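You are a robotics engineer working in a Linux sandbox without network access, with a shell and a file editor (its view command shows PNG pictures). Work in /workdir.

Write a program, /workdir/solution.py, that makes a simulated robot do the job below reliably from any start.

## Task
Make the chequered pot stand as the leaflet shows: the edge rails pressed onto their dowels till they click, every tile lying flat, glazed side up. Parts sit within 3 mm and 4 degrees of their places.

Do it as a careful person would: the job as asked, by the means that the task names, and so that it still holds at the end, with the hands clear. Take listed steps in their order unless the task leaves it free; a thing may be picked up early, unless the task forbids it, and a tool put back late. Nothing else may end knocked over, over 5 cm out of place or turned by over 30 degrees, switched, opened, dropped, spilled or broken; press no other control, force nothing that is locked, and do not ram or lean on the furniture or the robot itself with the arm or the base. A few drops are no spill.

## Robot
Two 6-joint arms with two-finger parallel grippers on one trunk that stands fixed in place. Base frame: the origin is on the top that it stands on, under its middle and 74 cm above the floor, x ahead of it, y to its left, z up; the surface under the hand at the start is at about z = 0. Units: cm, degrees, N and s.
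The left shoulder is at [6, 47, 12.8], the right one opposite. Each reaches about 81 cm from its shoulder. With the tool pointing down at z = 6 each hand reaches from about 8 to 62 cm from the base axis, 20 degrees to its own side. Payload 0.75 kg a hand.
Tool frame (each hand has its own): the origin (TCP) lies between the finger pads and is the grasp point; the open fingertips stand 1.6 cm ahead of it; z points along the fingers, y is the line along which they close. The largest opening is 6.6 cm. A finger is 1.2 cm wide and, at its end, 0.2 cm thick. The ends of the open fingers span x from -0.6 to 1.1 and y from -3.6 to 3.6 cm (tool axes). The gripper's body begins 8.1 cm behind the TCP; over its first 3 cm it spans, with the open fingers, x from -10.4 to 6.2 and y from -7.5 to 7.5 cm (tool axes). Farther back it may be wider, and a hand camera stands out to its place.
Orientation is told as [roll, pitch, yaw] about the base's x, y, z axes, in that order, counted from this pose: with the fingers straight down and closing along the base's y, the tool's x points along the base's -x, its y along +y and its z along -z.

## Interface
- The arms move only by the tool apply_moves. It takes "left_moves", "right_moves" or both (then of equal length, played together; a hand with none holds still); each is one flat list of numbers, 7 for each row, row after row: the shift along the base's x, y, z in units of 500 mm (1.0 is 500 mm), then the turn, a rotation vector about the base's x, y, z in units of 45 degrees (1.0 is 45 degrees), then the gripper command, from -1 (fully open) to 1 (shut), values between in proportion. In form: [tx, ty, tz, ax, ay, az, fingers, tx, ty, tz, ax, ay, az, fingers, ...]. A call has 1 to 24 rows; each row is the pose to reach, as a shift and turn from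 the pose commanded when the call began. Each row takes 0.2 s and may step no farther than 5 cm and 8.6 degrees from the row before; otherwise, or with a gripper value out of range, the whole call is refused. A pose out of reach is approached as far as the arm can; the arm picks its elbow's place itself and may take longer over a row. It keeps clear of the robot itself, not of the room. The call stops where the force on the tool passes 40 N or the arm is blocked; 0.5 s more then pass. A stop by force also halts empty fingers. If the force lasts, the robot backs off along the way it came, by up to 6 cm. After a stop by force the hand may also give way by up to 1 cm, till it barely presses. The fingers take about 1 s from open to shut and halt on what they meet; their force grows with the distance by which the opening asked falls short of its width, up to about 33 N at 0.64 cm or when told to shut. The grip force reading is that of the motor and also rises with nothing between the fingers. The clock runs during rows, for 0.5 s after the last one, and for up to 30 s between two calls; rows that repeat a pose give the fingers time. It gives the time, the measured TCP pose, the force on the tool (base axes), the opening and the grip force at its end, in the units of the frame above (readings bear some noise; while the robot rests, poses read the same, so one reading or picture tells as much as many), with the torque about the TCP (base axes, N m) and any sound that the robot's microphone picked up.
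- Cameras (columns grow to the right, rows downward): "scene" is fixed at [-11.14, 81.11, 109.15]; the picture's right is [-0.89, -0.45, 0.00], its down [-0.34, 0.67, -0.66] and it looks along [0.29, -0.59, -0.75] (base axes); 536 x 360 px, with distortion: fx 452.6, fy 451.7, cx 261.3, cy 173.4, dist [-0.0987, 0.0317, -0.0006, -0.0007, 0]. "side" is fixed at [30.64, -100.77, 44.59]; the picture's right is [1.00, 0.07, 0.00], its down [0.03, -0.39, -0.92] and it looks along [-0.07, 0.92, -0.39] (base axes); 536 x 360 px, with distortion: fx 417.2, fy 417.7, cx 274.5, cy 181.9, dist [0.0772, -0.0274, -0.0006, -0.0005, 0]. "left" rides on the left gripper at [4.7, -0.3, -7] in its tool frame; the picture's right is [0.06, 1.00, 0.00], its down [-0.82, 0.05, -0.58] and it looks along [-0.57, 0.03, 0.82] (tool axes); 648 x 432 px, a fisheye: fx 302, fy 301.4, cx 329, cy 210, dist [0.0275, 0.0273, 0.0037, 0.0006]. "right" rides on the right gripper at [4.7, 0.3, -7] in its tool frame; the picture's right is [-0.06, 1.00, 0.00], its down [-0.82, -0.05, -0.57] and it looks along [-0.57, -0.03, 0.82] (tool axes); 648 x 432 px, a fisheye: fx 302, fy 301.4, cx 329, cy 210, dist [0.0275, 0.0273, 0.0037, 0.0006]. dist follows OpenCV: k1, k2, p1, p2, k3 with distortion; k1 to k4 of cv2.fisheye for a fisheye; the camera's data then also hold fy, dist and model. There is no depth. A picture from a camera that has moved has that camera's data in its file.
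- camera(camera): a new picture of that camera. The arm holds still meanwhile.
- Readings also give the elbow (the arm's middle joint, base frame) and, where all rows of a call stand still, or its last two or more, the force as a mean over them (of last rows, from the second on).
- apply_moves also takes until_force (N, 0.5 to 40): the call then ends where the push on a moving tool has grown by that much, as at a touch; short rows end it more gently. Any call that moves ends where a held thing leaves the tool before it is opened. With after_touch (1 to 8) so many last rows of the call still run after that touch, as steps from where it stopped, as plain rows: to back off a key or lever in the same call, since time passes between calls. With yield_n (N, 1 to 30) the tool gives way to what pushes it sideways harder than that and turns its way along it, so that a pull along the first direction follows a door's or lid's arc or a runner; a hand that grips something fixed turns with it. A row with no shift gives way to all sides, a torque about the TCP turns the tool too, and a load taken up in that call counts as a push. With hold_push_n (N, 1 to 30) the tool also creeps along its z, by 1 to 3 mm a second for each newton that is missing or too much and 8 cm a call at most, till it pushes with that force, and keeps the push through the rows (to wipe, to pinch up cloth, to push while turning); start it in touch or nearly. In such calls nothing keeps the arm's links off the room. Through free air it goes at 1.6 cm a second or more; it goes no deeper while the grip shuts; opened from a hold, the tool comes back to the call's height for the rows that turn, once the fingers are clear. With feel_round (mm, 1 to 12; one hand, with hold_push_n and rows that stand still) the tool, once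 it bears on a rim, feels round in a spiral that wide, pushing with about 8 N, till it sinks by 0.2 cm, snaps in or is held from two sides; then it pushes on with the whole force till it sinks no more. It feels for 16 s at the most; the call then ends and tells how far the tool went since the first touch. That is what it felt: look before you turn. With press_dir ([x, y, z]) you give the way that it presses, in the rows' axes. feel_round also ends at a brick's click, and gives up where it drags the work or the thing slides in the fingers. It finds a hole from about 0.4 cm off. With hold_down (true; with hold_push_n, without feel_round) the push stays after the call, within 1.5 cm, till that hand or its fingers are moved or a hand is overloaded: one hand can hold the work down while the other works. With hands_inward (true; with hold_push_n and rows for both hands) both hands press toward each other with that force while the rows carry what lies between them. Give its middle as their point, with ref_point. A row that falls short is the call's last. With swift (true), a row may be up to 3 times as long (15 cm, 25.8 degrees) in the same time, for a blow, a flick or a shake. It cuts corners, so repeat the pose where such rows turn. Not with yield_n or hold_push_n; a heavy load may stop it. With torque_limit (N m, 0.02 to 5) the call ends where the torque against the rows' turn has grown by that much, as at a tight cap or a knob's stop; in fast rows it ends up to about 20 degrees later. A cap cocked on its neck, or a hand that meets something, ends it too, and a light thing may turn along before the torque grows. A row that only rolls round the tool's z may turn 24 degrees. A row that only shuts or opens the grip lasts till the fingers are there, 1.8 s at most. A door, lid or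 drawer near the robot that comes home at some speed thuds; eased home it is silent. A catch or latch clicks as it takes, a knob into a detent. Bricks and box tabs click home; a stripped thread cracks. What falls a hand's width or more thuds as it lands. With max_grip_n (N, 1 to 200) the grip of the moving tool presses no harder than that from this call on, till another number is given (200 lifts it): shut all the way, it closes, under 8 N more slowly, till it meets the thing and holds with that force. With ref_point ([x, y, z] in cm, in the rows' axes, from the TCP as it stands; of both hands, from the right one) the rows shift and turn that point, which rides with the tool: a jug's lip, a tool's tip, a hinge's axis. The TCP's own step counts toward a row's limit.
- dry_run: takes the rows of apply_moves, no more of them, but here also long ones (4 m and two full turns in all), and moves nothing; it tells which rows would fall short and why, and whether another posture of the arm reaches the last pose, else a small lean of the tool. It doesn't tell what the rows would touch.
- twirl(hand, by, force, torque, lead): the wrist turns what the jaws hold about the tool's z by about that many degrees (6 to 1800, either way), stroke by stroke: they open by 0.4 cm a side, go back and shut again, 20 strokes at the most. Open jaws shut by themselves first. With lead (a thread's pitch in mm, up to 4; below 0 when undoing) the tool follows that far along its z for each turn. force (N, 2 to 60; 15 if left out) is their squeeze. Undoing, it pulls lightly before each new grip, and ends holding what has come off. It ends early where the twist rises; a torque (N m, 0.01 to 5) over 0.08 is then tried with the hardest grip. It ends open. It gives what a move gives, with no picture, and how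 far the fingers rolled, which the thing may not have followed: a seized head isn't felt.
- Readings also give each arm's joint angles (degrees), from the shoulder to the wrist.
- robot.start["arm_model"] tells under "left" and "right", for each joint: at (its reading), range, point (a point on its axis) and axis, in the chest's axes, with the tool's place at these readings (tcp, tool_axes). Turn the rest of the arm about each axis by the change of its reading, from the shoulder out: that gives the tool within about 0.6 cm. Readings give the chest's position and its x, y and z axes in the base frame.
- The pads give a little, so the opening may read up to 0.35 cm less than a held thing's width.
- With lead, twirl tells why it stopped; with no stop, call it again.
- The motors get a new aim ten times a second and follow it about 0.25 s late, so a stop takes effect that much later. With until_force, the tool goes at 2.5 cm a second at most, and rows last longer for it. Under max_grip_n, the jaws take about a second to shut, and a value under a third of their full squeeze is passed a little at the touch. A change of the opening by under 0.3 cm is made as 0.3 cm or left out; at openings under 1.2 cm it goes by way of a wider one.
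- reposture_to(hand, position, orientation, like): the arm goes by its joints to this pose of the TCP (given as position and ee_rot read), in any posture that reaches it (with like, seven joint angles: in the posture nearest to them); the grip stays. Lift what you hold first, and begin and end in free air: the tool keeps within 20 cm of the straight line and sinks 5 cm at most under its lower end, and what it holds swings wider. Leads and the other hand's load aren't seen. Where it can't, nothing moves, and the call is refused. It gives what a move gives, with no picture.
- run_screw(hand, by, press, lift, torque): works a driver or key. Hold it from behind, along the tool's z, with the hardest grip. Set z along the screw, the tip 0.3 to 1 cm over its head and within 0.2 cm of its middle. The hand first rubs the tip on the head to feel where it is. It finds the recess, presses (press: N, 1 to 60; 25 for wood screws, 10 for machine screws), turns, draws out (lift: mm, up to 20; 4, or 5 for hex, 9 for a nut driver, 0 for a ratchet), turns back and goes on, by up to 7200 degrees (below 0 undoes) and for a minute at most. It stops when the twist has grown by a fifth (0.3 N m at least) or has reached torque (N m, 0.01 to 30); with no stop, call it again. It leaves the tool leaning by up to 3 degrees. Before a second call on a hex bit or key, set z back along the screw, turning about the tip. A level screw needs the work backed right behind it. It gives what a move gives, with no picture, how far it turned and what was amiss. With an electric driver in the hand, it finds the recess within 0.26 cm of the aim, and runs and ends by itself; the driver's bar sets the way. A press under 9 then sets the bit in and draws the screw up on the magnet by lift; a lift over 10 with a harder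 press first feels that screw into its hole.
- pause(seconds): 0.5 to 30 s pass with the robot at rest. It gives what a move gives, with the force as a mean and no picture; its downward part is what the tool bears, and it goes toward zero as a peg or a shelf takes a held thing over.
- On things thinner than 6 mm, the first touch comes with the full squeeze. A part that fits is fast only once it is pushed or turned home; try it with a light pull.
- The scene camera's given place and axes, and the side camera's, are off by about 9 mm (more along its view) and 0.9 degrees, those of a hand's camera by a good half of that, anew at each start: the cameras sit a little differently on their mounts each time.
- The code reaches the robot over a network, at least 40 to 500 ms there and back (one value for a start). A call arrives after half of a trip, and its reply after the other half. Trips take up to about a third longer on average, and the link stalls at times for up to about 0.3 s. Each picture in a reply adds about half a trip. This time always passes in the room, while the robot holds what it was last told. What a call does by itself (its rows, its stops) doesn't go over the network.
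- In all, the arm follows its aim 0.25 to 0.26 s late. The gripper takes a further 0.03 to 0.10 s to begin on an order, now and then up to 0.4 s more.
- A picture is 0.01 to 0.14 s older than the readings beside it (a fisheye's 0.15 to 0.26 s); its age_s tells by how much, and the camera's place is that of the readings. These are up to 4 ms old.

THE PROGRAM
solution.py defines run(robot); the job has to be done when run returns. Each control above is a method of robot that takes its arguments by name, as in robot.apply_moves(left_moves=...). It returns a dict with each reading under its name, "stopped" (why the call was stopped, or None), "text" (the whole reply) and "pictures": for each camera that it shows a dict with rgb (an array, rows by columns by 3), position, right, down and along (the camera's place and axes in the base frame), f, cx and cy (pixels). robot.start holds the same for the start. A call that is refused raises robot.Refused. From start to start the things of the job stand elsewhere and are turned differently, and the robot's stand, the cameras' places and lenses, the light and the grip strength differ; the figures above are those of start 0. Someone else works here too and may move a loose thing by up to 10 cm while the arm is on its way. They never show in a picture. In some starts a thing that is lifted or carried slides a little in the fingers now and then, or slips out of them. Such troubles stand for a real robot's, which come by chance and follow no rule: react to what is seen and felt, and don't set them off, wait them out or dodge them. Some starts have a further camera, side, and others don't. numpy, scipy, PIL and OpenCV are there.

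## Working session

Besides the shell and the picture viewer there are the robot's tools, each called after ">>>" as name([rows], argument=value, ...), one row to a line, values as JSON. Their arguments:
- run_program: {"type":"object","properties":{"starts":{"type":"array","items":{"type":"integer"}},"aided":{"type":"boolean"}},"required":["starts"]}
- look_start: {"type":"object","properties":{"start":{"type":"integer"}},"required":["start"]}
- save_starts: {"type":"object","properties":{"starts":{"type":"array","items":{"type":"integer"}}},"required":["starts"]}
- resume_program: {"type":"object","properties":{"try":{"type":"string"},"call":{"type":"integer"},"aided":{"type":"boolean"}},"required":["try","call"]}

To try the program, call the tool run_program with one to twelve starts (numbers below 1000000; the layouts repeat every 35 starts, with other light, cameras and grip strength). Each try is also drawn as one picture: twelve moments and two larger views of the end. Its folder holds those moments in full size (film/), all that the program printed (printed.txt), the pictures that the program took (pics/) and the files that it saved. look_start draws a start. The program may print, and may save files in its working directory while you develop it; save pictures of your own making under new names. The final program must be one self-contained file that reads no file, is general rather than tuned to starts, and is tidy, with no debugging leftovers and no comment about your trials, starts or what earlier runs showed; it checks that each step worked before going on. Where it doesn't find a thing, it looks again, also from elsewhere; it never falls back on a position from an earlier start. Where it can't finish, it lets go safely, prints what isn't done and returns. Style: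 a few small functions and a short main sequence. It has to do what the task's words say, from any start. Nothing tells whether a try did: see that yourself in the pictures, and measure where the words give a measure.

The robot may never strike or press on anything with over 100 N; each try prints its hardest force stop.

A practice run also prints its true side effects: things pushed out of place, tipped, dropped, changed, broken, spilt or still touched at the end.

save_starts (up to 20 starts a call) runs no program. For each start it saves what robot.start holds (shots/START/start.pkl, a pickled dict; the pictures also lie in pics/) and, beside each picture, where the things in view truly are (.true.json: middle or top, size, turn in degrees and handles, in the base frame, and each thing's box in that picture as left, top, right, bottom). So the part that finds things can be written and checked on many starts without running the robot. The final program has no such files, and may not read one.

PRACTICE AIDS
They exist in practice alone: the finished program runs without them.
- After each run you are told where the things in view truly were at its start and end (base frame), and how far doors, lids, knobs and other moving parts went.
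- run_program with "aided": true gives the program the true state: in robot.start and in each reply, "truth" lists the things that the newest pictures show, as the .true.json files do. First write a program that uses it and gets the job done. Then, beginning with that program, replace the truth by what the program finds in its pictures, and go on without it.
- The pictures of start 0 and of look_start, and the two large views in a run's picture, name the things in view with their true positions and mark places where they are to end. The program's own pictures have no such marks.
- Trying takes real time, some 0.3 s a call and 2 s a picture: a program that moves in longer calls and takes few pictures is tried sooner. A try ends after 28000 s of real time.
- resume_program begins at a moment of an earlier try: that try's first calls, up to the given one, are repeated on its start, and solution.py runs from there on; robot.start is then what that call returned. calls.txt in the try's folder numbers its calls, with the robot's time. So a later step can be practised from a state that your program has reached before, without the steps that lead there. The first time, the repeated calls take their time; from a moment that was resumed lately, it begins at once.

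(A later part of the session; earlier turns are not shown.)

>>> run_program(starts=[27,29,30,31,32,34], aided=true)

```text
start 27: the program ran to its end; ended at 559 s after 293 calls; force stops 0; side effects: none; picture: runs/028_start27/film.png
truly, at the start (base frame, cm): blue tile middle [18.4, 11.2, 1.6], turned -29.0 degrees; green tile middle [34.9, 46.6, 1.6], turned -15.0 degrees; blue tile middle [17.8, -3.8, 1.4], turned 79.0 degrees; green tile middle [23.3, -19.5, 1.8], turned -122.0 degrees; blue tile middle [33.7, 36.9, 1.8], turned -61.0 degrees; green tile middle [33.0, -39.0, 1.8], turned 60.0 degrees; blue tile middle [31.2, -30.2, 1.8], turned 10.0 degrees; green tile middle [16.8, 36.1, 1.3], turned -148.0 degrees; blue tile middle [32.5, 25.5, 1.8], turned -91.0 degrees; green tile middle [32.4, -16.7, 1.8], turned 170.0 degrees; blue tile middle [25.7, -41.0, 1.5], turned 175.0 degrees; green tile middle [8.0, 18.4, 0.6], turned 78.0 degrees; long edge rail middle [41.5, 32.8, 1.8], turned -90.0 degrees; long edge rail middle [47.0, 32.8, 1.8], turned -90.0 degrees; short edge rail middle [41.5, -27.0, 1.8], turned 0.0 degrees; short edge rail middle [47.0, -27.0, 1.8], turned 0.0 degrees
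truly, at the end (base frame, cm): blue tile middle [18.3, 11.2, 1.6], turned -28.0 degrees; green tile middle [35.0, 46.7, 1.6], turned -14.0 degrees; blue tile middle [17.7, -3.8, 1.4], turned 79.0 degrees; green tile middle [23.3, -19.5, 1.8], turned -122.0 degrees; blue tile middle [33.7, 36.9, 1.8], turned -61.0 degrees; green tile middle [33.0, -39.0, 1.8], turned 60.0 degrees; blue tile middle [31.2, -30.2, 1.8], turned 10.0 degrees; green tile middle [16.8, 36.1, 1.3], turned -148.0 degrees; blue tile middle [32.5, 25.5, 1.8], turned -91.0 degrees; green tile middle [32.4, -16.7, 1.8], turned 170.0 degrees; blue tile middle [25.7, -41.1, 1.4], turned 176.0 degrees; green tile middle [8.0, 18.4, 0.6], turned 78.0 degrees; long edge rail middle [45.9, 4.8, 3.4], turned -91.0 degrees; long edge rail middle [28.1, 5.2, 3.4], turned 89.0 degrees; short edge rail middle [37.2, 16.5, 3.4], turned 89.0 degrees; short edge rail middle [36.7, -6.5, 3.4], turned 89.0 degrees

start 29: the program crashed; ended at 1191 s after 448 calls; force stops 0; side effects: none; picture: runs/028_start29/film.png
truly, at the start (base frame, cm): blue tile middle [12.9, 11.3, 0.6], turned -59.0 degrees; green tile middle [33.3, 36.9, 1.5], turned -84.0 degrees; blue tile middle [18.7, -11.1, 1.7], turned 99.0 degrees; green tile middle [16.0, -25.7, 1.2], turned 129.0 degrees; blue tile middle [32.5, 23.5, 1.8], turned -87.0 degrees; green tile middle [44.7, -49.9, 1.8], turned -107.0 degrees; blue tile middle [33.1, -42.7, 1.8], turned -32.0 degrees; green tile middle [5.9, 23.1, 0.6], turned 143.0 degrees; blue tile middle [32.5, 15.5, 1.8], turned -91.0 degrees; green tile middle [32.5, -29.5, 1.8], turned -92.0 degrees; blue tile middle [26.6, -51.3, 1.4], turned 170.0 degrees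; green tile middle [21.5, 4.5, 1.8], turned -123.0 degrees; long edge rail middle [41.5, 22.8, 1.8], turned -90.0 degrees; long edge rail middle [47.0, 22.8, 1.8], turned -90.0 degrees; short edge rail middle [41.5, -37.0, 1.8], turned 0.0 degrees; short edge rail middle [47.0, -37.0, 1.8], turned 0.0 degrees
truly, at the end (base frame, cm): blue tile middle [12.9, 11.3, 0.6], turned -59.0 degrees; green tile middle [33.3, 36.9, 1.5], turned -85.0 degrees; blue tile middle [18.6, -11.1, 1.7], turned 98.0 degrees; green tile middle [15.9, -25.7, 1.2], turned 129.0 degrees; blue tile middle [32.5, 23.5, 1.8], turned -87.0 degrees; green tile middle [44.7, -49.9, 1.8], turned -107.0 degrees; blue tile middle [33.1, -42.7, 1.8], turned -32.0 degrees; green tile middle [5.9, 23.1, 0.6], turned 143.0 degrees; blue tile middle [32.5, 15.5, 1.8], turned -91.0 degrees; green tile middle [32.5, -29.5, 1.8], turned -92.0 degrees; blue tile middle [26.6, -51.4, 1.4], turned 171.0 degrees; green tile middle [21.5, 4.5, 1.8], turned -123.0 degrees; long edge rail middle [28.1, -4.9, 3.4], turned 90.0 degrees; long edge rail middle [31.2, -14.9, 4.1], turned -116.0 degrees; short edge rail middle [41.5, -37.0, 1.8], turned 0.0 degrees; short edge rail middle [47.0, -37.0, 1.8], turned 0.0 degrees
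Traceback (most recent call last):
  File "solution.py", line 1652, in persist
    if not step(scene):
           ~~~~^^^^^^^
  File "solution.py", line 1802, in assemble
    return _assemble(scene)
  File "solution.py", line 1734, in g
    r=f(*a,**k)
  File "solution.py", line 1614, in assemble
    fit_next(scene)
    ~~~~~~~~^^^^^^^
  File "solution.py", line 1588, in fit_next
    return (right_tile if is_tile(kind) else right_rail)(scene, scene.lying(*FALLEN[kind])[0])
           ~~~~~~~~~~~~~~~~~~~~~~~~~~~~~~~~~~~~~~~~~~~~~^^^^^^^^^^^^^^^^^^^^^^^^^^^^^^^^^^^^^^
  File "solution.py", line 1734, in g
    r=f(*a,**k)
  File "solution.py", line 1344, in right_rail
    part = study(scene, part)
  File "solution.py", line 1734, in g
    r=f(*a,**k)
  File "solution.py", line 1296, in study
    raise Trouble(f"the {NAME[part.kind]} isn't where it was")
<run_path>.Trouble: the edgewise long rail isn't where it was

During handling of the above exception, another exception occurred:

Traceback (most recent call last):
  File "solution.py", line 1768, in run
    try: _run(Rb(robot))
         ~~~~^^^^^^^^^^^
  File "solution.py", line 1682, in run
    persist(scene, step)
    ~~~~~~~^^^^^^^^^^^^^
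  File "solution.py", line 1656, in persist
    print(f"Setback: {trouble}.")
    ~~~~~^^^^^^^^^^^^^^^^^^^^^^^^
  File "solution.py", line 1696, in print
    if NT[0]>CAP[0]: raise RuntimeError('dev trouble cap')
                     ^^^^^^^^^^^^^^^^^^^^^^^^^^^^^^^^^^^^^
RuntimeError: dev trouble cap

start 30: the program ran to its end; ended at 920 s after 418 calls; force stops 0; side effects: none; picture: runs/028_start30/film.png
truly, at the start (base frame, cm): blue tile middle [19.2, 6.1, 1.8], turned -76.0 degrees; green tile middle [35.4, 30.2, 1.8], turned -51.0 degrees; blue tile middle [22.5, -11.1, 1.8], turned -93.0 degrees; green tile middle [22.4, -24.4, 1.8], turned 20.0 degrees; blue tile middle [35.6, 22.3, 1.8], turned -178.0 degrees; green tile middle [41.9, -49.0, 1.8], turned -180.0 degrees; blue tile middle [33.6, -45.9, 1.8], turned 24.0 degrees; green tile middle [17.9, 15.6, 1.5], turned 111.0 degrees; blue tile middle [32.5, 15.5, 1.8], turned -91.0 degrees; green tile middle [32.5, -29.5, 1.8], turned -92.0 degrees; blue tile middle [9.3, -27.0, 0.6], turned -170.0 degrees; green tile middle [17.6, 36.5, 1.3], turned 151.0 degrees; long edge rail middle [41.5, 22.8, 1.8], turned -90.0 degrees; long edge rail middle [47.0, 22.8, 1.8], turned -90.0 degrees; short edge rail middle [41.5, -37.0, 1.8], turned 0.0 degrees; short edge rail middle [47.0, -37.0, 1.8], turned 0.0 degrees
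truly, at the end (base frame, cm): blue tile middle [19.2, 6.1, 1.8], turned -76.0 degrees; green tile middle [35.4, 30.2, 1.8], turned -51.0 degrees; blue tile middle [22.5, -11.1, 1.8], turned -93.0 degrees; green tile middle [22.4, -24.4, 1.8], turned 20.0 degrees; blue tile middle [35.6, 22.3, 1.8], turned -178.0 degrees; green tile middle [41.9, -49.0, 1.8], turned -180.0 degrees; blue tile middle [33.6, -45.9, 1.8], turned 24.0 degrees; green tile middle [17.8, 15.6, 1.5], turned 110.0 degrees; blue tile middle [32.5, 15.5, 1.8], turned -91.0 degrees; green tile middle [32.5, -29.5, 1.8], turned -92.0 degrees; blue tile middle [9.3, -27.0, 0.6], turned -170.0 degrees; green tile middle [17.6, 36.5, 1.3], turned 151.0 degrees; long edge rail middle [27.7, -4.2, 3.4], turned 92.0 degrees; long edge rail middle [45.5, -3.7, 3.4], turned -88.0 degrees; short edge rail middle [36.9, -15.4, 3.4], turned 92.0 degrees; short edge rail middle [36.2, 7.6, 3.4], turned -88.0 degrees

start 31: the program crashed; ended at 1107 s after 462 calls; force stops 0; side effects: none; picture: runs/028_start31/film.png
truly, at the start (base frame, cm): blue tile middle [20.7, 38.4, 1.8], turned 151.0 degrees; green tile middle [33.2, 44.4, 1.8], turned 106.0 degrees; blue tile middle [24.5, -30.6, 1.8], turned -55.0 degrees; green tile middle [8.6, -18.5, 0.6], turned 13.0 degrees; blue tile middle [32.5, 33.5, 1.8], turned -88.0 degrees; green tile middle [40.6, -41.2, 1.5], turned 21.0 degrees; blue tile middle [32.1, -41.1, 1.4], turned 179.0 degrees; green tile middle [24.4, 22.2, 1.8], turned -83.0 degrees; blue tile middle [36.4, 26.0, 1.8], turned 92.0 degrees; green tile middle [32.5, -19.5, 1.8], turned -92.0 degrees; blue tile middle [21.7, -4.6, 1.8], turned 52.0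 degrees; green tile middle [17.5, 25.8, 1.3], turned 88.0 degrees; long edge rail middle [41.5, 32.8, 1.8], turned -90.0 degrees; long edge rail middle [47.0, 32.8, 1.8], turned -90.0 degrees; short edge rail middle [41.5, -27.0, 1.8], turned 0.0 degrees; short edge rail middle [47.0, -27.0, 1.8], turned 0.0 degrees
truly, at the end (base frame, cm): blue tile middle [20.7, 38.4, 1.8], turned 151.0 degrees; green tile middle [33.2, 44.4, 1.8], turned 106.0 degrees; blue tile middle [24.5, -30.6, 1.8], turned -55.0 degrees; green tile middle [8.6, -18.5, 0.6], turned 13.0 degrees; blue tile middle [32.5, 33.5, 1.8], turned -88.0 degrees; green tile middle [40.6, -41.3, 1.4], turned 21.0 degrees; blue tile middle [32.1, -41.2, 1.4], turned 180.0 degrees; green tile middle [22.6, 19.8, 1.8], turned -84.0 degrees; blue tile middle [36.4, 26.0, 1.8], turned 92.0 degrees; green tile middle [32.5, -19.5, 1.8], turned -92.0 degrees; blue tile middle [21.7, -4.6, 1.8], turned 52.0 degrees; green tile middle [17.4, 25.8, 1.3], turned 90.0 degrees; long edge rail middle [45.5, 6.0, 3.4], turned 90.0 degrees; long edge rail middle [27.7, 5.9, 3.4], turned -90.0 degrees; short edge rail middle [32.5, 7.8, 3.8], turned 1.0 degrees; short edge rail middle [36.7, -5.5, 3.4], turned 90.0 degrees
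most recent call last):
  File "solution.py", line 1652, in persist
    if not step(scene):
           ~~~~^^^^^^^
  File "solution.py", line 1802, in assemble
    return _assemble(scene)
  File "solution.py", line 1734, in g
    r=f(*a,**k)
  File "solution.py", line 1614, in assemble
    fit_next(scene)
    ~~~~~~~~^^^^^^^
  File "solution.py", line 1588, in fit_next
    return (right_tile if is_tile(kind) else right_rail)(scene, scene.lying(*FALLEN[kind])[0])
           ~~~~~~~~~~~~~~~~~~~~~~~~~~~~~~~~~~~~~~~~~~~~~^^^^^^^^^^^^^^^^^^^^^^^^^^^^^^^^^^^^^^
  File "solution.py", line 1734, in g
    r=f(*a,**k)
  File "solution.py", line 1348, in right_rail
    pick_up(scene, arm, part, hold, None)
    ~~~~~~~^^^^^^^^^^^^^^^^^^^^^^^^^^^^^^
  File "solution.py", line 1734, in g
    r=f(*a,**k)
  File "solution.py", line 1191, in pick_up
    arm.travel(shift(z=4.5) @ arm.tool(), speed=1.5)
    ~~~~~~~~~~^^^^^^^^^^^^^^^^^^^^^^^^^^^^^^^^^^^^^^
  File "solution.py", line 660, in travel
    self.drive(*stages, stages[-1], speed=speed)
    ~~~~~~~~~~^^^^^^^^^^^^^^^^^^^^^^^^^^^^^^^^^^
  File "solution.py", line 655, in drive
    self.play(poses)
    ~~~~~~~~~^^^^^^^
  File "solution.py", line 1718, in play
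    try: _play(self,poses)
         ~~~~~^^^^^^^^^^^^
  File "solution.py", line 636, in play
    self.move(chunk[-1], self.robot.apply_moves, **{self.name + "_moves": np.ravel(rows).tolist()})
    ~~~~~~~~~^^^^^^^^^^^^^^^^^^^^^^^^^^^^^^^^^^^^^^^^^^^^^^^^^^^^^^^^^^^^^^^^^^^^^^^^^^^^^^^^^^^^^^
  File "solution.py", line 628, in move
    raise Trouble(halt)
<run_path>.Trouble: stopped in row 5 (left hand): the held thing left the tool; the commanded pose is now the measured one

During handling of the above exception, another exception occurred:

Traceback (most recent call last):
  File "solution.py", line 1768, in run
    try: _run(Rb(robot))
         ~~~~^^^^^^^^^^^
  File "solution.py", line 1682, in run
    persist(scene, step)
    ~~~~~~~^^^^^^^^^^^^^
  File "solution.py", line 1656, in persist
    print(f"Setback: {trouble}.")
    ~~~~~^^^^^^^^^^^^^^^^^^^^^^^^
  File "solution.py", line 1696, in print
    if NT[0]>CAP[0]: raise RuntimeError('dev trouble cap')
                     ^^^^^^^^^^^^^^^^^^^^^^^^^^^^^^^^^^^^^
RuntimeError: dev trouble cap

start 32: the program ran to its end; ended at 895 s after 408 calls; force stops 0; side effects: none; picture: runs/028_start32/film.png
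truly, at the start (base frame, cm): blue tile middle [20.6, 5.0, 1.8], turned 52.0 degrees; green tile middle [32.5, 31.5, 1.8], turned -86.0 degrees; blue tile middle [17.7, -22.9, 1.5], turned -125.0 degrees; green tile middle [21.8, -4.4, 1.8], turned 79.0 degrees; blue tile middle [34.4, 16.1, 1.8], turned 107.0 degrees; green tile middle [37.5, -50.3, 1.7], turned -11.0 degrees; blue tile middle [35.4, -40.4, 1.8], turned 139.0 degrees; green tile middle [20.8, 12.9, 1.8], turned 89.0 degrees; blue tile middle [52.0, 28.3, 1.5], turned -4.0 degrees; green tile middle [32.5, -29.5, 1.8], turned -92.0 degrees; blue tile middle [23.5, -38.5, 1.8], turned -55.0 degrees; green tile middle [18.7, 32.2, 1.7], turned -113.0 degrees; long edge rail middle [41.5, 22.8, 1.8], turned -90.0 degrees; long edge rail middle [47.0, 22.8, 1.8], turned -90.0 degrees; short edge rail middle [41.5, -37.0, 1.8], turned 0.0 degrees; short edge rail middle [47.0, -37.0, 1.8], turned 0.0 degrees
truly, at the end (base frame, cm): blue tile middle [20.6, 5.0, 1.8], turned 52.0 degrees; green tile middle [32.5, 31.5, 1.8], turned -86.0 degrees; blue tile middle [17.6, -22.9, 1.4], turned -125.0 degrees; green tile middle [21.8, -4.4, 1.8], turned 79.0 degrees; blue tile middle [34.4, 16.1, 1.8], turned 107.0 degrees; green tile middle [37.5, -50.4, 1.7], turned -10.0 degrees; blue tile middle [35.4, -40.4, 1.8], turned 139.0 degrees; green tile middle [20.8, 12.9, 1.8], turned 89.0 degrees; blue tile middle [52.1, 28.3, 1.4], turned -3.0 degrees; green tile middle [32.5, -29.5, 1.8], turned -92.0 degrees; blue tile middle [23.5, -38.5, 1.8], turned -55.0 degrees; green tile middle [18.6, 32.2, 1.7], turned -112.0 degrees; long edge rail middle [46.0, -4.2, 3.4], turned 89.0 degrees; long edge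 rail middle [28.2, -4.1, 3.4], turned 89.0 degrees; short edge rail middle [37.2, 7.4, 3.4], turned 89.0 degrees; short edge rail middle [37.0, -15.6, 3.4], turned 89.0 degrees

start 34: the program ran to its end; ended at 890 s after 421 calls; force stops 0; side effects: none; picture: runs/028_start34/film.png
truly, at the start (base frame, cm): blue tile middle [11.6, 30.5, 0.6], turned -75.0 degrees; green tile middle [35.6, 42.2, 1.8], turned -59.0 degrees; blue tile middle [25.4, -23.6, 1.8], turned -58.0 degrees; green tile middle [14.3, 6.3, 0.6], turned 146.0 degrees; blue tile middle [33.7, 32.5, 1.8], turned -102.0 degrees; green tile middle [40.9, -39.1, 1.8], turned 95.0 degrees; blue tile middle [32.5, -27.5, 1.8], turned -87.0 degrees; green tile middle [25.1, 22.9, 1.8], turned 90.0 degrees; blue tile middle [32.5, 25.5, 1.8], turned -91.0 degrees; green tile middle [32.5, -19.5, 1.8], turned -92.0 degrees; blue tile middle [28.3, -39.8, 1.8], turned 50.0 degrees; green tile middle [17.5, 18.0, 1.4], turned 29.0 degrees; long edge rail middle [41.5, 32.8, 1.8], turned -90.0 degrees; long edge rail middle [47.0, 32.8, 1.8], turned -90.0 degrees; short edge rail middle [41.5, -27.0, 1.8], turned 0.0 degrees; short edge rail middle [47.0, -27.0, 1.8], turned 0.0 degrees
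truly, at the end (base frame, cm): blue tile middle [11.6, 30.5, 0.6], turned -75.0 degrees; green tile middle [35.6, 42.2, 1.8], turned -59.0 degrees; blue tile middle [25.4, -23.6, 1.8], turned -58.0 degrees; green tile middle [14.3, 6.3, 0.6], turned 146.0 degrees; blue tile middle [33.7, 32.5, 1.8], turned -102.0 degrees; green tile middle [40.9, -39.1, 1.8], turned 95.0 degrees; blue tile middle [32.5, -27.5, 1.8], turned -87.0 degrees; green tile middle [25.1, 22.9, 1.8], turned 90.0 degrees; blue tile middle [32.4, 25.5, 1.8], turned -91.0 degrees; green tile middle [32.5, -19.5, 1.8], turned -92.0 degrees; blue tile middle [28.3, -39.8, 1.8], turned 50.0 degrees; green tile middle [17.4, 18.0, 1.4], turned 28.0 degrees; long edge rail middle [28.1, 5.3, 3.4], turned -91.0 degrees; long edge rail middle [45.9, 5.1, 3.4], turned 89.0 degrees; short edge rail middle [33.2, 7.2, 3.8], turned -1.0 degrees; short edge rail middle [36.8, -6.3, 3.4], turned 89.0 degrees
```

```bash
cd /workdir; cat > sh.sh <<'E'
#!/bin/bash
# sh.sh run : short story of a run
grep -E 'PRINT|DROPPED|STUDY|TIPPED|SWUNG|RIGHTED|TURN|NUDGED|sink False|Trace|pressed|JOB|look_round|held changed' runs/$1/out.txt | sed "s/'blue': 6, 'green': 6, //; s/; the commanded pose is now the measured one//; s/np.float64//g; s/PRINT Setback://" | grep -v 'dev drop' | cut -c1-${2:-170}
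E
chmod +x sh.sh; ./sh.sh 028_start29
```

```text
[44 101.5] JOB left long [47.22 22.89  1.57] tilt 0 -> [-8.9  0. ] lean 20 x 3.9
[56 132.1] DROPPED long [-2.27 15.01  7.05] 45
[61 141.6]  look_round left [34. 14. 45.] {'long': 1, 'short': 2, 'edgewise long': 1}
[67 155.5]   STUDY edgewise long -> edgewise long [ 34.1   12.98   3.85  -3.06   2.87 116.33] heading 116 [('l', 35.4, 10.1, 3.9, -63.0, 91)]
[83 195.2]   TIPPED
[86 205.4]  look_round left [37. -5. 90.] {'long': 1, 'short': 2}
[86 205.4]   RIGHTED [] [('l', 35.6, -7.8, 3.8, -105.0, 0)]
[86 205.4] JOB left long [41.68 23.02  1.84] tilt 2 -> [-8.9  0. ] lean 20 x 3.9
[97 231.3] DROPPED long [ 1.97 21.03  7.55] -28
[102 242.7]  look_round left [38. 20. 45.] {'long': 1, 'short': 2}
[102 242.7] JOB left long [40.23 16.18  2.73] tilt 5 -> [-8.9  0. ] lean 20 x 3.9
[112 266.0]  stopped in row 13 (left hand): the held thing left the tool.
[117 274.7]  look_round left [29.  1. 45.] {'long': 2, 'short': 2}
[117 274.7] JOB right long [30.84  1.97  4.38] tilt 4 -> [8.9 0. ] lean 20 x 3.9
[128 306.1]  the fingers missed the long rail.
[133 314.1]  look_round right [31. -1. 45.] {'long': 2, 'short': 2}
[133 314.1] JOB right long [35.48 -7.73  3.65] tilt 1 -> [-8.9  0. ] lean 8 x 3.6
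[145 341.8] DROPPED long [-7.16 -9.12  7.4 ] 44
[151 356.0]  look_round right [ 32. -11.  45.] {'long': 1, 'short': 2}
[151 356.0] JOB right long [30.32  1.9   3.91] tilt 1 -> [-8.9  0. ] lean 8 x 3.6
[161 377.3]  stopped in row 5 (right hand): the held thing left the tool.
[166 385.3]  look_round right [28. -6. 45.] {'short': 2}
[168 391.5]  look_round right [38 -2 90] {'short': 2}
[170 398.7]  look_round right [ 38 -20  45] {'short': 2, 'edgewise long': 1}
[176 412.4]  the edgewise long rail isn't where it was.
[183 432.3]  look_round right [ 25. -15.  45.] {'short': 2}
[185 438.7]  look_round right [38 -2 90] {'short': 2}
[187 446.3]  look_round right [ 38 -20  45] {'short': 2}
[189 452.2]  look_round right [ 42 -36  45] {'short': 2}
[191 458.1]  look_round right [ 26 -42   0] {'short': 2}
[193 465.1]  look_round right [ 18 -26  45] {'short': 2}
[195 471.1]  look_round right [ 16 -10  45] {'short': 2}
[199 486.9]  look_round left [38  2 90] {'long': 1, 'short': 2}
[199 486.9] JOB right long [29.55  0.62  3.68] tilt 1 -> [-8.9  0. ] lean 0 x 3.4
[217 534.9]  the fingers missed the long rail.
[224 550.5]  look_round right [29.  4. 45.] {'long': 1, 'short': 2}
[224 550.5] JOB right long [29.55  0.79  3.79] tilt 0 -> [-8.9  0. ] lean 0 x 3.4
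[236 578.0]   held changed pic 79 [ 0.03  0.   -0.34 -0.38 -4.48 -0.21]
[239 584.3]   held changed pic 80 [-0.08 -0.    0.2   0.06  0.79 -0.1 ]
[261 630.9]   pressed 0 1 [-3.7, -8.5, 19.2]
[264 639.3]  look_round right [38 -2 90] {'short': 2}
[266 646.8]  look_round right [ 38 -20  45] {'short': 2}
[268 652.5]  look_round right [ 42 -36  45] {'short': 2}
[270 658.3]  look_round right [ 26 -42   0] {'short': 2}
[272 665.4]  look_round right [ 18 -26  45] {'short': 2}
[274 671.2]  look_round right [ 16 -10  45] {'short': 2, 'edgewise long': 1}
[281 686.6]  the edgewise long rail isn't where it was.
[285 699.2]  look_round right [ 13. -29.  45.] {'short': 2}
[287 706.7]  look_round right [38 -2 90] {'short': 2}
[289 714.2]  look_round right [ 38 -20  45] {'short': 2}
[291 720.1]  look_round right [ 42 -36  45] {'short': 2}
[293 726.0]  look_round right [ 26 -42   0] {'short': 2}
[295 733.1]  look_round right [ 18 -26  45] {'short': 2}
[297 738.9]  look_round right [ 16 -10  45] {'short': 2}
[301 754.6]  look_round left [38  2 90] {'short': 2}
[303 761.8]  look_round left [38 20 45] {'short': 2}
[305 767.1]  look_round left [42 36 45] {'short': 2}
[307 772.6]  look_round left [26 42  0] {'short': 2}
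[309 779.6]  look_round left [18 26 45] {'short': 2}
[311 785.1]  look_round left [16 10 45] {'short': 2}
[313 791.4]  look_round left [14  4  0] {'short': 2}
[315 798.9]  look_round left [26 16 90] {'short': 2}
[317 804.8]  look_round left [30 28 90] {'short': 2}
[319 809.5]  look_round left [42 24 90] {'short': 2}
[321 814.5]  look_round left [46 16 90] {'short': 2}
[324 827.0]  look_round right [14 -4  0] {'short': 2}
[326 834.6]  look_round right [ 26 -16  90] {'short': 2}
[328 840.2]  look_round right [ 30 -28  90] {'short': 2}
[330 845.3]  look_round right [ 42 -24  90] {'short': 2}
[332 850.7]  look_round right [ 46 -16  90] {'short': 2}
[332 850.7]  no long rail is to be found.
[337 862.3]  look_round right [ 46. -16.  45.] {'short': 2}
[339 869.3]  look_round right [38 -2 90] {'short': 2, 'edgewise long': 1}
[346 885.2]  the edgewise long rail isn't where it was.
[352 904.8]  look_round right [ 25. -16.  45.] {'short': 2}
[354 911.1]  look_round right [38 -2 90] {'short': 2}
[356 918.9]  look_round right [ 38 -20  45] {'short': 2}
[358 924.9]  look_round right [ 42 -36  45] {'short': 2}
[360 930.9]  look_round right [ 26 -42   0] {'short': 2}
[362 938.1]  look_round right [ 18 -26  45] {'short': 2}
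[364 944.2]  look_round right [ 16 -10  45] {'short': 2, 'edgewise long': 1}
[370 956.4]  the edgewise long rail isn't where it was.
[375 970.2]  look_round right [ 22. -22.  45.] {'short': 2}
[377 977.0]  look_round right [38 -2 90] {'short': 2}
[379 984.1]  look_round right [ 38 -20  45] {'short': 2}
[381 989.8]  look_round right [ 42 -36  45] {'short': 2}
[383 995.5]  look_round right [ 26 -42   0] {'short': 2}
[385 1002.7]  look_round right [ 18 -26  45] {'short': 2}
[387 1008.6]  look_round right [ 16 -10  45] {'short': 2}
[391 1024.2]  look_round left [38  2 90] {'short': 2}
[393 1031.4]  look_round left [38 20 45] {'short': 2}
[395 1036.9]  look_round left [42 36 45] {'short': 2}
[397 1042.7]  look_round left [26 42  0] {'short': 2}
[399 1049.9]  look_round left [18 26 45] {'short': 2}
[401 1055.5]  look_round left [16 10 45] {'short': 2}
[403 1061.8]  look_round left [14  4  0] {'short': 2}
[405 1069.4]  look_round left [26 16 90] {'short': 2}
[407 1075.2]  look_round left [30 28 90] {'short': 2}
[409 1080.1]  look_round left [42 24 90] {'short': 2}
[411 1085.0]  look_round left [46 16 90] {'short': 2}
[414 1097.5]  look_round right [14 -4  0] {'short': 2}
[416 1105.2]  look_round right [ 26 -16  90] {'short': 2}
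[418 1111.0]  look_round right [ 30 -28  90] {'short': 2}
[420 1116.2]  look_round right [ 42 -24  90] {'short': 2}
[422 1121.8]  look_round right [ 46 -16  90] {'short': 2}
[422 1121.8]  no long rail is to be found.
[427 1133.4]  look_round right [ 46. -16.  45.] {'short': 2, 'upturned long': 1}
[433 1147.4]  the upturned long rail isn't where it was.
[439 1167.1]  look_round right [ 22. -18.  45.] {'short': 2}
[441 1173.7]  look_round right [38 -2 90] {'short': 2, 'edgewise long': 1}
[448 1190.0]  the edgewise long rail isn't where it was.
[448 1190.0] Traceback (most recent call last):
Traceback (most recent call last):
```

```bash
cd /workdir && ./sh.sh 028_start31 | grep -v look_round; echo; ./sh.sh 028_start34 | grep -v look_round | tail -22
```

```text
[44 106.7] JOB left long [46.98 32.89  1.58] tilt 1 -> [-8.9  0. ] lean 8 x 3.6
[56 138.0]  stopped in row 5 (left hand): the held thing left the tool.
[60 146.4] JOB left long [46.45 32.69  1.64] tilt 1 -> [-8.9  0. ] lean 8 x 3.6
[97 226.1]   pressed 0 1 [3.8, -7.6, 22.7]
[97 226.1] JOB left long [41.46 32.84  1.75] tilt 0 -> [8.9 0. ] lean 20 x 3.9
[110 258.8] DROPPED long [-9.85 18.53  6.71] 37
[122 288.0]   STUDY upturned long -> upturned long [ 28.7   21.49   3.53  -6.45   1.8  108.16] heading 108 [('l', 27.7, 24.5, 3.3, 108.0, 35), ('l', 28.0, 5.2, 3.4, -91.0
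[131 316.1]  the fingers missed the upturned long rail.
[142 340.2]   STUDY upturned long -> edgewise long [26.48 30.11  2.73 24.67 43.47 97.83] heading 106 [('l', 28.1, 24.7, 3.2, 106.0, 22), ('l', 28.0, 5.2, 3.4, -91.0, 0)]
[157 372.1]  the fingers missed the edgewise long rail.
[163 388.5] JOB left long [28.29 24.33  3.04] tilt 2 -> [8.9 0. ] lean 20 x 3.9
[172 410.4]  the fingers missed the long rail.
[185 439.5]   STUDY upturned long -> long [28.84 24.77  2.94 -4.73  3.18 98.87] heading 99 [('l', 28.8, 24.9, 2.9, 99.0, 5), ('l', 28.0, 5.2, 3.4, -91.0, 0)]
[185 439.5]   RIGHTED [('long', 28.8, 24.8, 2.9)] [('l', 28.8, 24.9, 2.9, 99.0, 5), ('l', 28.0, 5.2, 3.4, -91.0, 0)]
[185 439.5] JOB left long [28.84 24.77  2.94] tilt 5 -> [8.9 0. ] lean 14 x 3.7
[197 472.4] DROPPED long [-6.84 23.62  5.62] 33
[209 502.7]   STUDY upturned long -> upturned long [28.92 31.22  2.9  22.46 36.45 99.02] heading 105 [('l', 29.8, 28.2, 3.0, 104.0, 32), ('l', 27.9, 5.2, 3.4, -91.0, 0)]
[235 562.9]  the fingers missed the upturned long rail.
[244 589.7] JOB left long [32.93  1.47  3.9 ] tilt 3 -> [8.9 0. ] lean 20 x 3.9
[256 616.5]   held changed pic 76 [ 0.25  0.   -0.05 -0.08  2.04  0.29]
[259 623.0]   held changed pic 77 [-0.18  0.    0.33 -0.11  3.48  0.18]
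[268 647.2]   sink False steps 3 depth 0.7 [-0.02 -0.1   0.41] [-1.3  3.  22.9]
[272 651.4]   held changed pic 78 [ 0.32  0.   -0.18 -0.12  0.65  0.06]
[303 711.0]   pressed 0 2 [-5.2, 6.1, 21.7]
[303 711.0] JOB right short [ 46.83 -27.05   1.6 ] tilt 1 -> [  0.  -11.5] lean 8 x 0.6
[338 778.9]   pressed 0 3 [-7.7, -10.2, 15.2]
[338 778.9] JOB right short [ 41.3  -27.05   1.74] tilt 0 -> None lean 20 x 0.9
[354 814.9] JOB left short [32.36  7.4   3.85] tilt 0 -> [ 0.  11.5] lean 20 x 0.9
[358 827.5]  the short rail isn't where it was.
[366 848.2] JOB left short [32.39  7.31  3.87] tilt 1 -> [ 0.  11.5] lean 20 x 0.9
[372 865.4]  the short rail isn't where it was.
[385 894.9]   STUDY upturned short -> upturned short [27.29  9.65  3.71 -9.87 -9.26 91.79] heading 92 [('l', 45.1, 6.0, 3.4, 92.0, 0), ('l', 27.3, 5.4, 3.4, -88.0, 0), ('
[393 915.6]  the fingers missed the upturned short rail.
[399 929.9] JOB left short [32.49  7.28  3.8 ] tilt 1 -> [ 0.  11.5] lean 14 x 0.7
[402 939.1]  the short rail isn't where it was.
[415 968.9]   STUDY upturned short -> edgewise short [ 27.47   4.2    3.77 -29.7  -30.65  88.31] heading 92 [('l', 45.1, 6.0, 3.4, 92.0, 0), ('l', 27.3, 5.4, 3.4, -88.0, 
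[419 986.5]  the edgewise short rail isn't where it was.
[425 1002.8] JOB left short [32.52  7.35  3.92] tilt 1 -> [ 0.  11.5] lean 20 x 0.9
[429 1016.9]  the short rail isn't where it was.
[437 1037.2] JOB left short [32.41  7.28  3.9 ] tilt 1 -> [ 0.  11.5] lean 20 x 0.9
[440 1047.8]  the short rail isn't where it was.
[453 1077.2]   STUDY upturned short -> upturned short [27.44  4.82  3.8  -8.08 -8.67 91.69] heading 92 [('l', 45.1, 6.0, 3.4, 92.0, 0), ('l', 27.3, 5.4, 3.4, -88.0, 0), (
[462 1106.6]  stopped in row 5 (left hand): the held thing left the tool.
[462 1106.6] Traceback (most recent call last):
Traceback (most recent call last):

[235 498.9]   pressed 0 2 [-12.4, 14.7, 18.9]
[235 498.9] JOB right short [ 46.93 -27.2    1.61] tilt 1 -> [  0.  -11.5] lean 8 x 0.6
[286 581.5]   pressed 0 3 [4.6, 3.4, 21.8]
[286 581.5] JOB right short [ 41.39 -27.21   1.85] tilt 0 -> None lean 20 x 0.9
[302 613.7] JOB left short [33.18  7.2   3.85] tilt 0 -> [ 0.  11.5] lean 14 x 0.7
[306 625.4]  the short rail isn't where it was.
[313 639.6] JOB left short [33.3   7.12  3.86] tilt 1 -> [ 0.  11.5] lean 14 x 0.7
[323 662.2]  the fingers missed the short rail.
[355 745.1] JOB left short [33.33  7.53  3.74] tilt 0 -> [ 0.  11.5] lean 8 x 0.6
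[364 768.7]  the fingers missed the short rail.
[372 786.8] JOB left short [33.17  7.07  3.98] tilt 1 -> [ 0.  11.5] lean 20 x 0.9
[374 791.7]  the short rail isn't where it was.
[381 804.3] JOB left short [33.16  7.09  3.96] tilt 1 -> [ 0.  11.5] lean 20 x 0.9
[383 809.1]  the short rail isn't where it was.
[390 821.6] JOB left short [33.15  7.11  3.96] tilt 1 -> [ 0.  11.5] lean 20 x 0.9
[392 826.4]  the short rail isn't where it was.
[399 838.9] JOB left short [33.15  7.09  3.97] tilt 1 -> [ 0.  11.5] lean 20 x 0.9
[401 843.7]  the short rail isn't where it was.
[416 877.3] JOB left short [33.13  6.9   3.66] tilt 1 -> [ 0.  11.5] lean 20 x 0.9
[418 882.5]  the short rail isn't where it was.
[418 882.5] PRINT Giving up: the work doesn't get on.
[421 890.3] PRINT Not done: 6 x blue tile not fitted, 6 x green tile not fitted, 1 x short rail not fitted.
```

```bash
cd /workdir; ls; wc -l src/*.py; cat mk.sh; cat sh.sh; cat off.py
```

```text
__pycache__
ba.py
ba2.py
ba3.py
ba4.py
ba5.py
dow.py
ed.py
exp
fitboard.py
fitfinger.py
hid.py
hid2.py
jd.py
jd2.py
leaf.py
mk.sh
off.py
out.txt
pics
recs.pkl
recs2.pkl
recs3.pkl
recs4.pkl
recs5.pkl
runs
sh.py
sh.sh
shots
solution.py
src
src_023
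src_026
src_027
st.py
st59.pkl
start0
straight.py
t1.py
t2.py
t3.py
tools.py
v
vis0.py
vis1.py
vt.py
  108 src/a_geometry.py
  153 src/b2_find.py
  292 src/b_vision.py
  159 src/c_arm.py
  294 src/d_scene.py
  347 src/e_pick.py
  207 src/f_fit.py
  125 src/g_main.py
 1685 total
#!/bin/bash
# mk.sh [extra files]: build solution.py
cd /workdir; cat src/{a_geometry,b_vision,b2_find,c_arm,d_scene,e_pick,f_fit,g_main}.py "$@" > solution.py; python3 -m py_compile solution.py && wc -l solution.py
#!/bin/bash
# sh.sh run : short story of a run
grep -E 'PRINT|DROPPED|STUDY|TIPPED|SWUNG|RIGHTED|TURN|NUDGED|sink False|Trace|pressed|JOB|look_round|held changed' runs/$1/out.txt | sed "s/'blue': 6, 'green': 6, //; s/; the commanded pose is now the measured one//; s/np.float64//g; s/PRINT Setback://" | grep -v 'dev drop' | cut -c1-${2:-170}
import pickle,sys
import glob
for f in ('a_geometry','b_vision','b2_find','c_arm','d_scene','e_pick','f_fit','g_main'): exec(open(f'/workdir/src/{f}.py').read())
from tools import sheet,load,truth,zoom,gam
np.set_printoptions(linewidth=200,suppress=True,precision=2)
class Fake:
    def __init__(s,start): s.start=start
def draw(v,T,edges,k=1.0,im=None,col=(255,0,0)):
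    if im is None: im=cv2.resize((255*(v.image/255.)**.7).astype(np.uint8),None,fx=k,fy=k,interpolation=cv2.INTER_CUBIC)
    for p in v.project(T,edges.points): cv2.circle(im,tuple(int(a*8) for a in np.clip((p+.5)*k-.5,-1e4,1e4)),8,col,-1,cv2.LINE_AA,3)
    return im
def logview(e):
    pic=dict(e['pic'])
    if pic['rgb'].ndim<3: pic['rgb']=cv2.imdecode(pic['rgb'],1)
    v=View(pic); v.pose=e['pose']; v.tool=e['tool']; v.read=e['read']; v.mask_fingers(v.tool,e['gap']); return v
def log(n): return pickle.load(open(glob.glob(f'/workdir/runs/{n}/log.pkl')[0],'rb'))
def pics(n): return {e['k']:e for e in log(n) if e['tag']=='pic'}
def scene_of(st):
    sc=Scene.__new__(Scene); sc.begun=st.get('begun',True); sc.board=st['board']; sc.leaflet=st['leaflet']; sc.loose=[Part(*p) for p in st['loose']]; sc.fitted=[Part(*p) for p in st['fitted']]; sc.arms=[]; sc.active=None
    for n,d in st['arms'].items():
        a=Arm.__new__(Arm); a.shunned=[]; a.__dict__.update(d); a.held=d['held'] and Part(*d['held']); a.opening=lambda a=a:a.held.size[1]-.1 if a.held else a.gap; sc.arms.append(a)
        if n==st['active']: sc.active=a
    return sc
```

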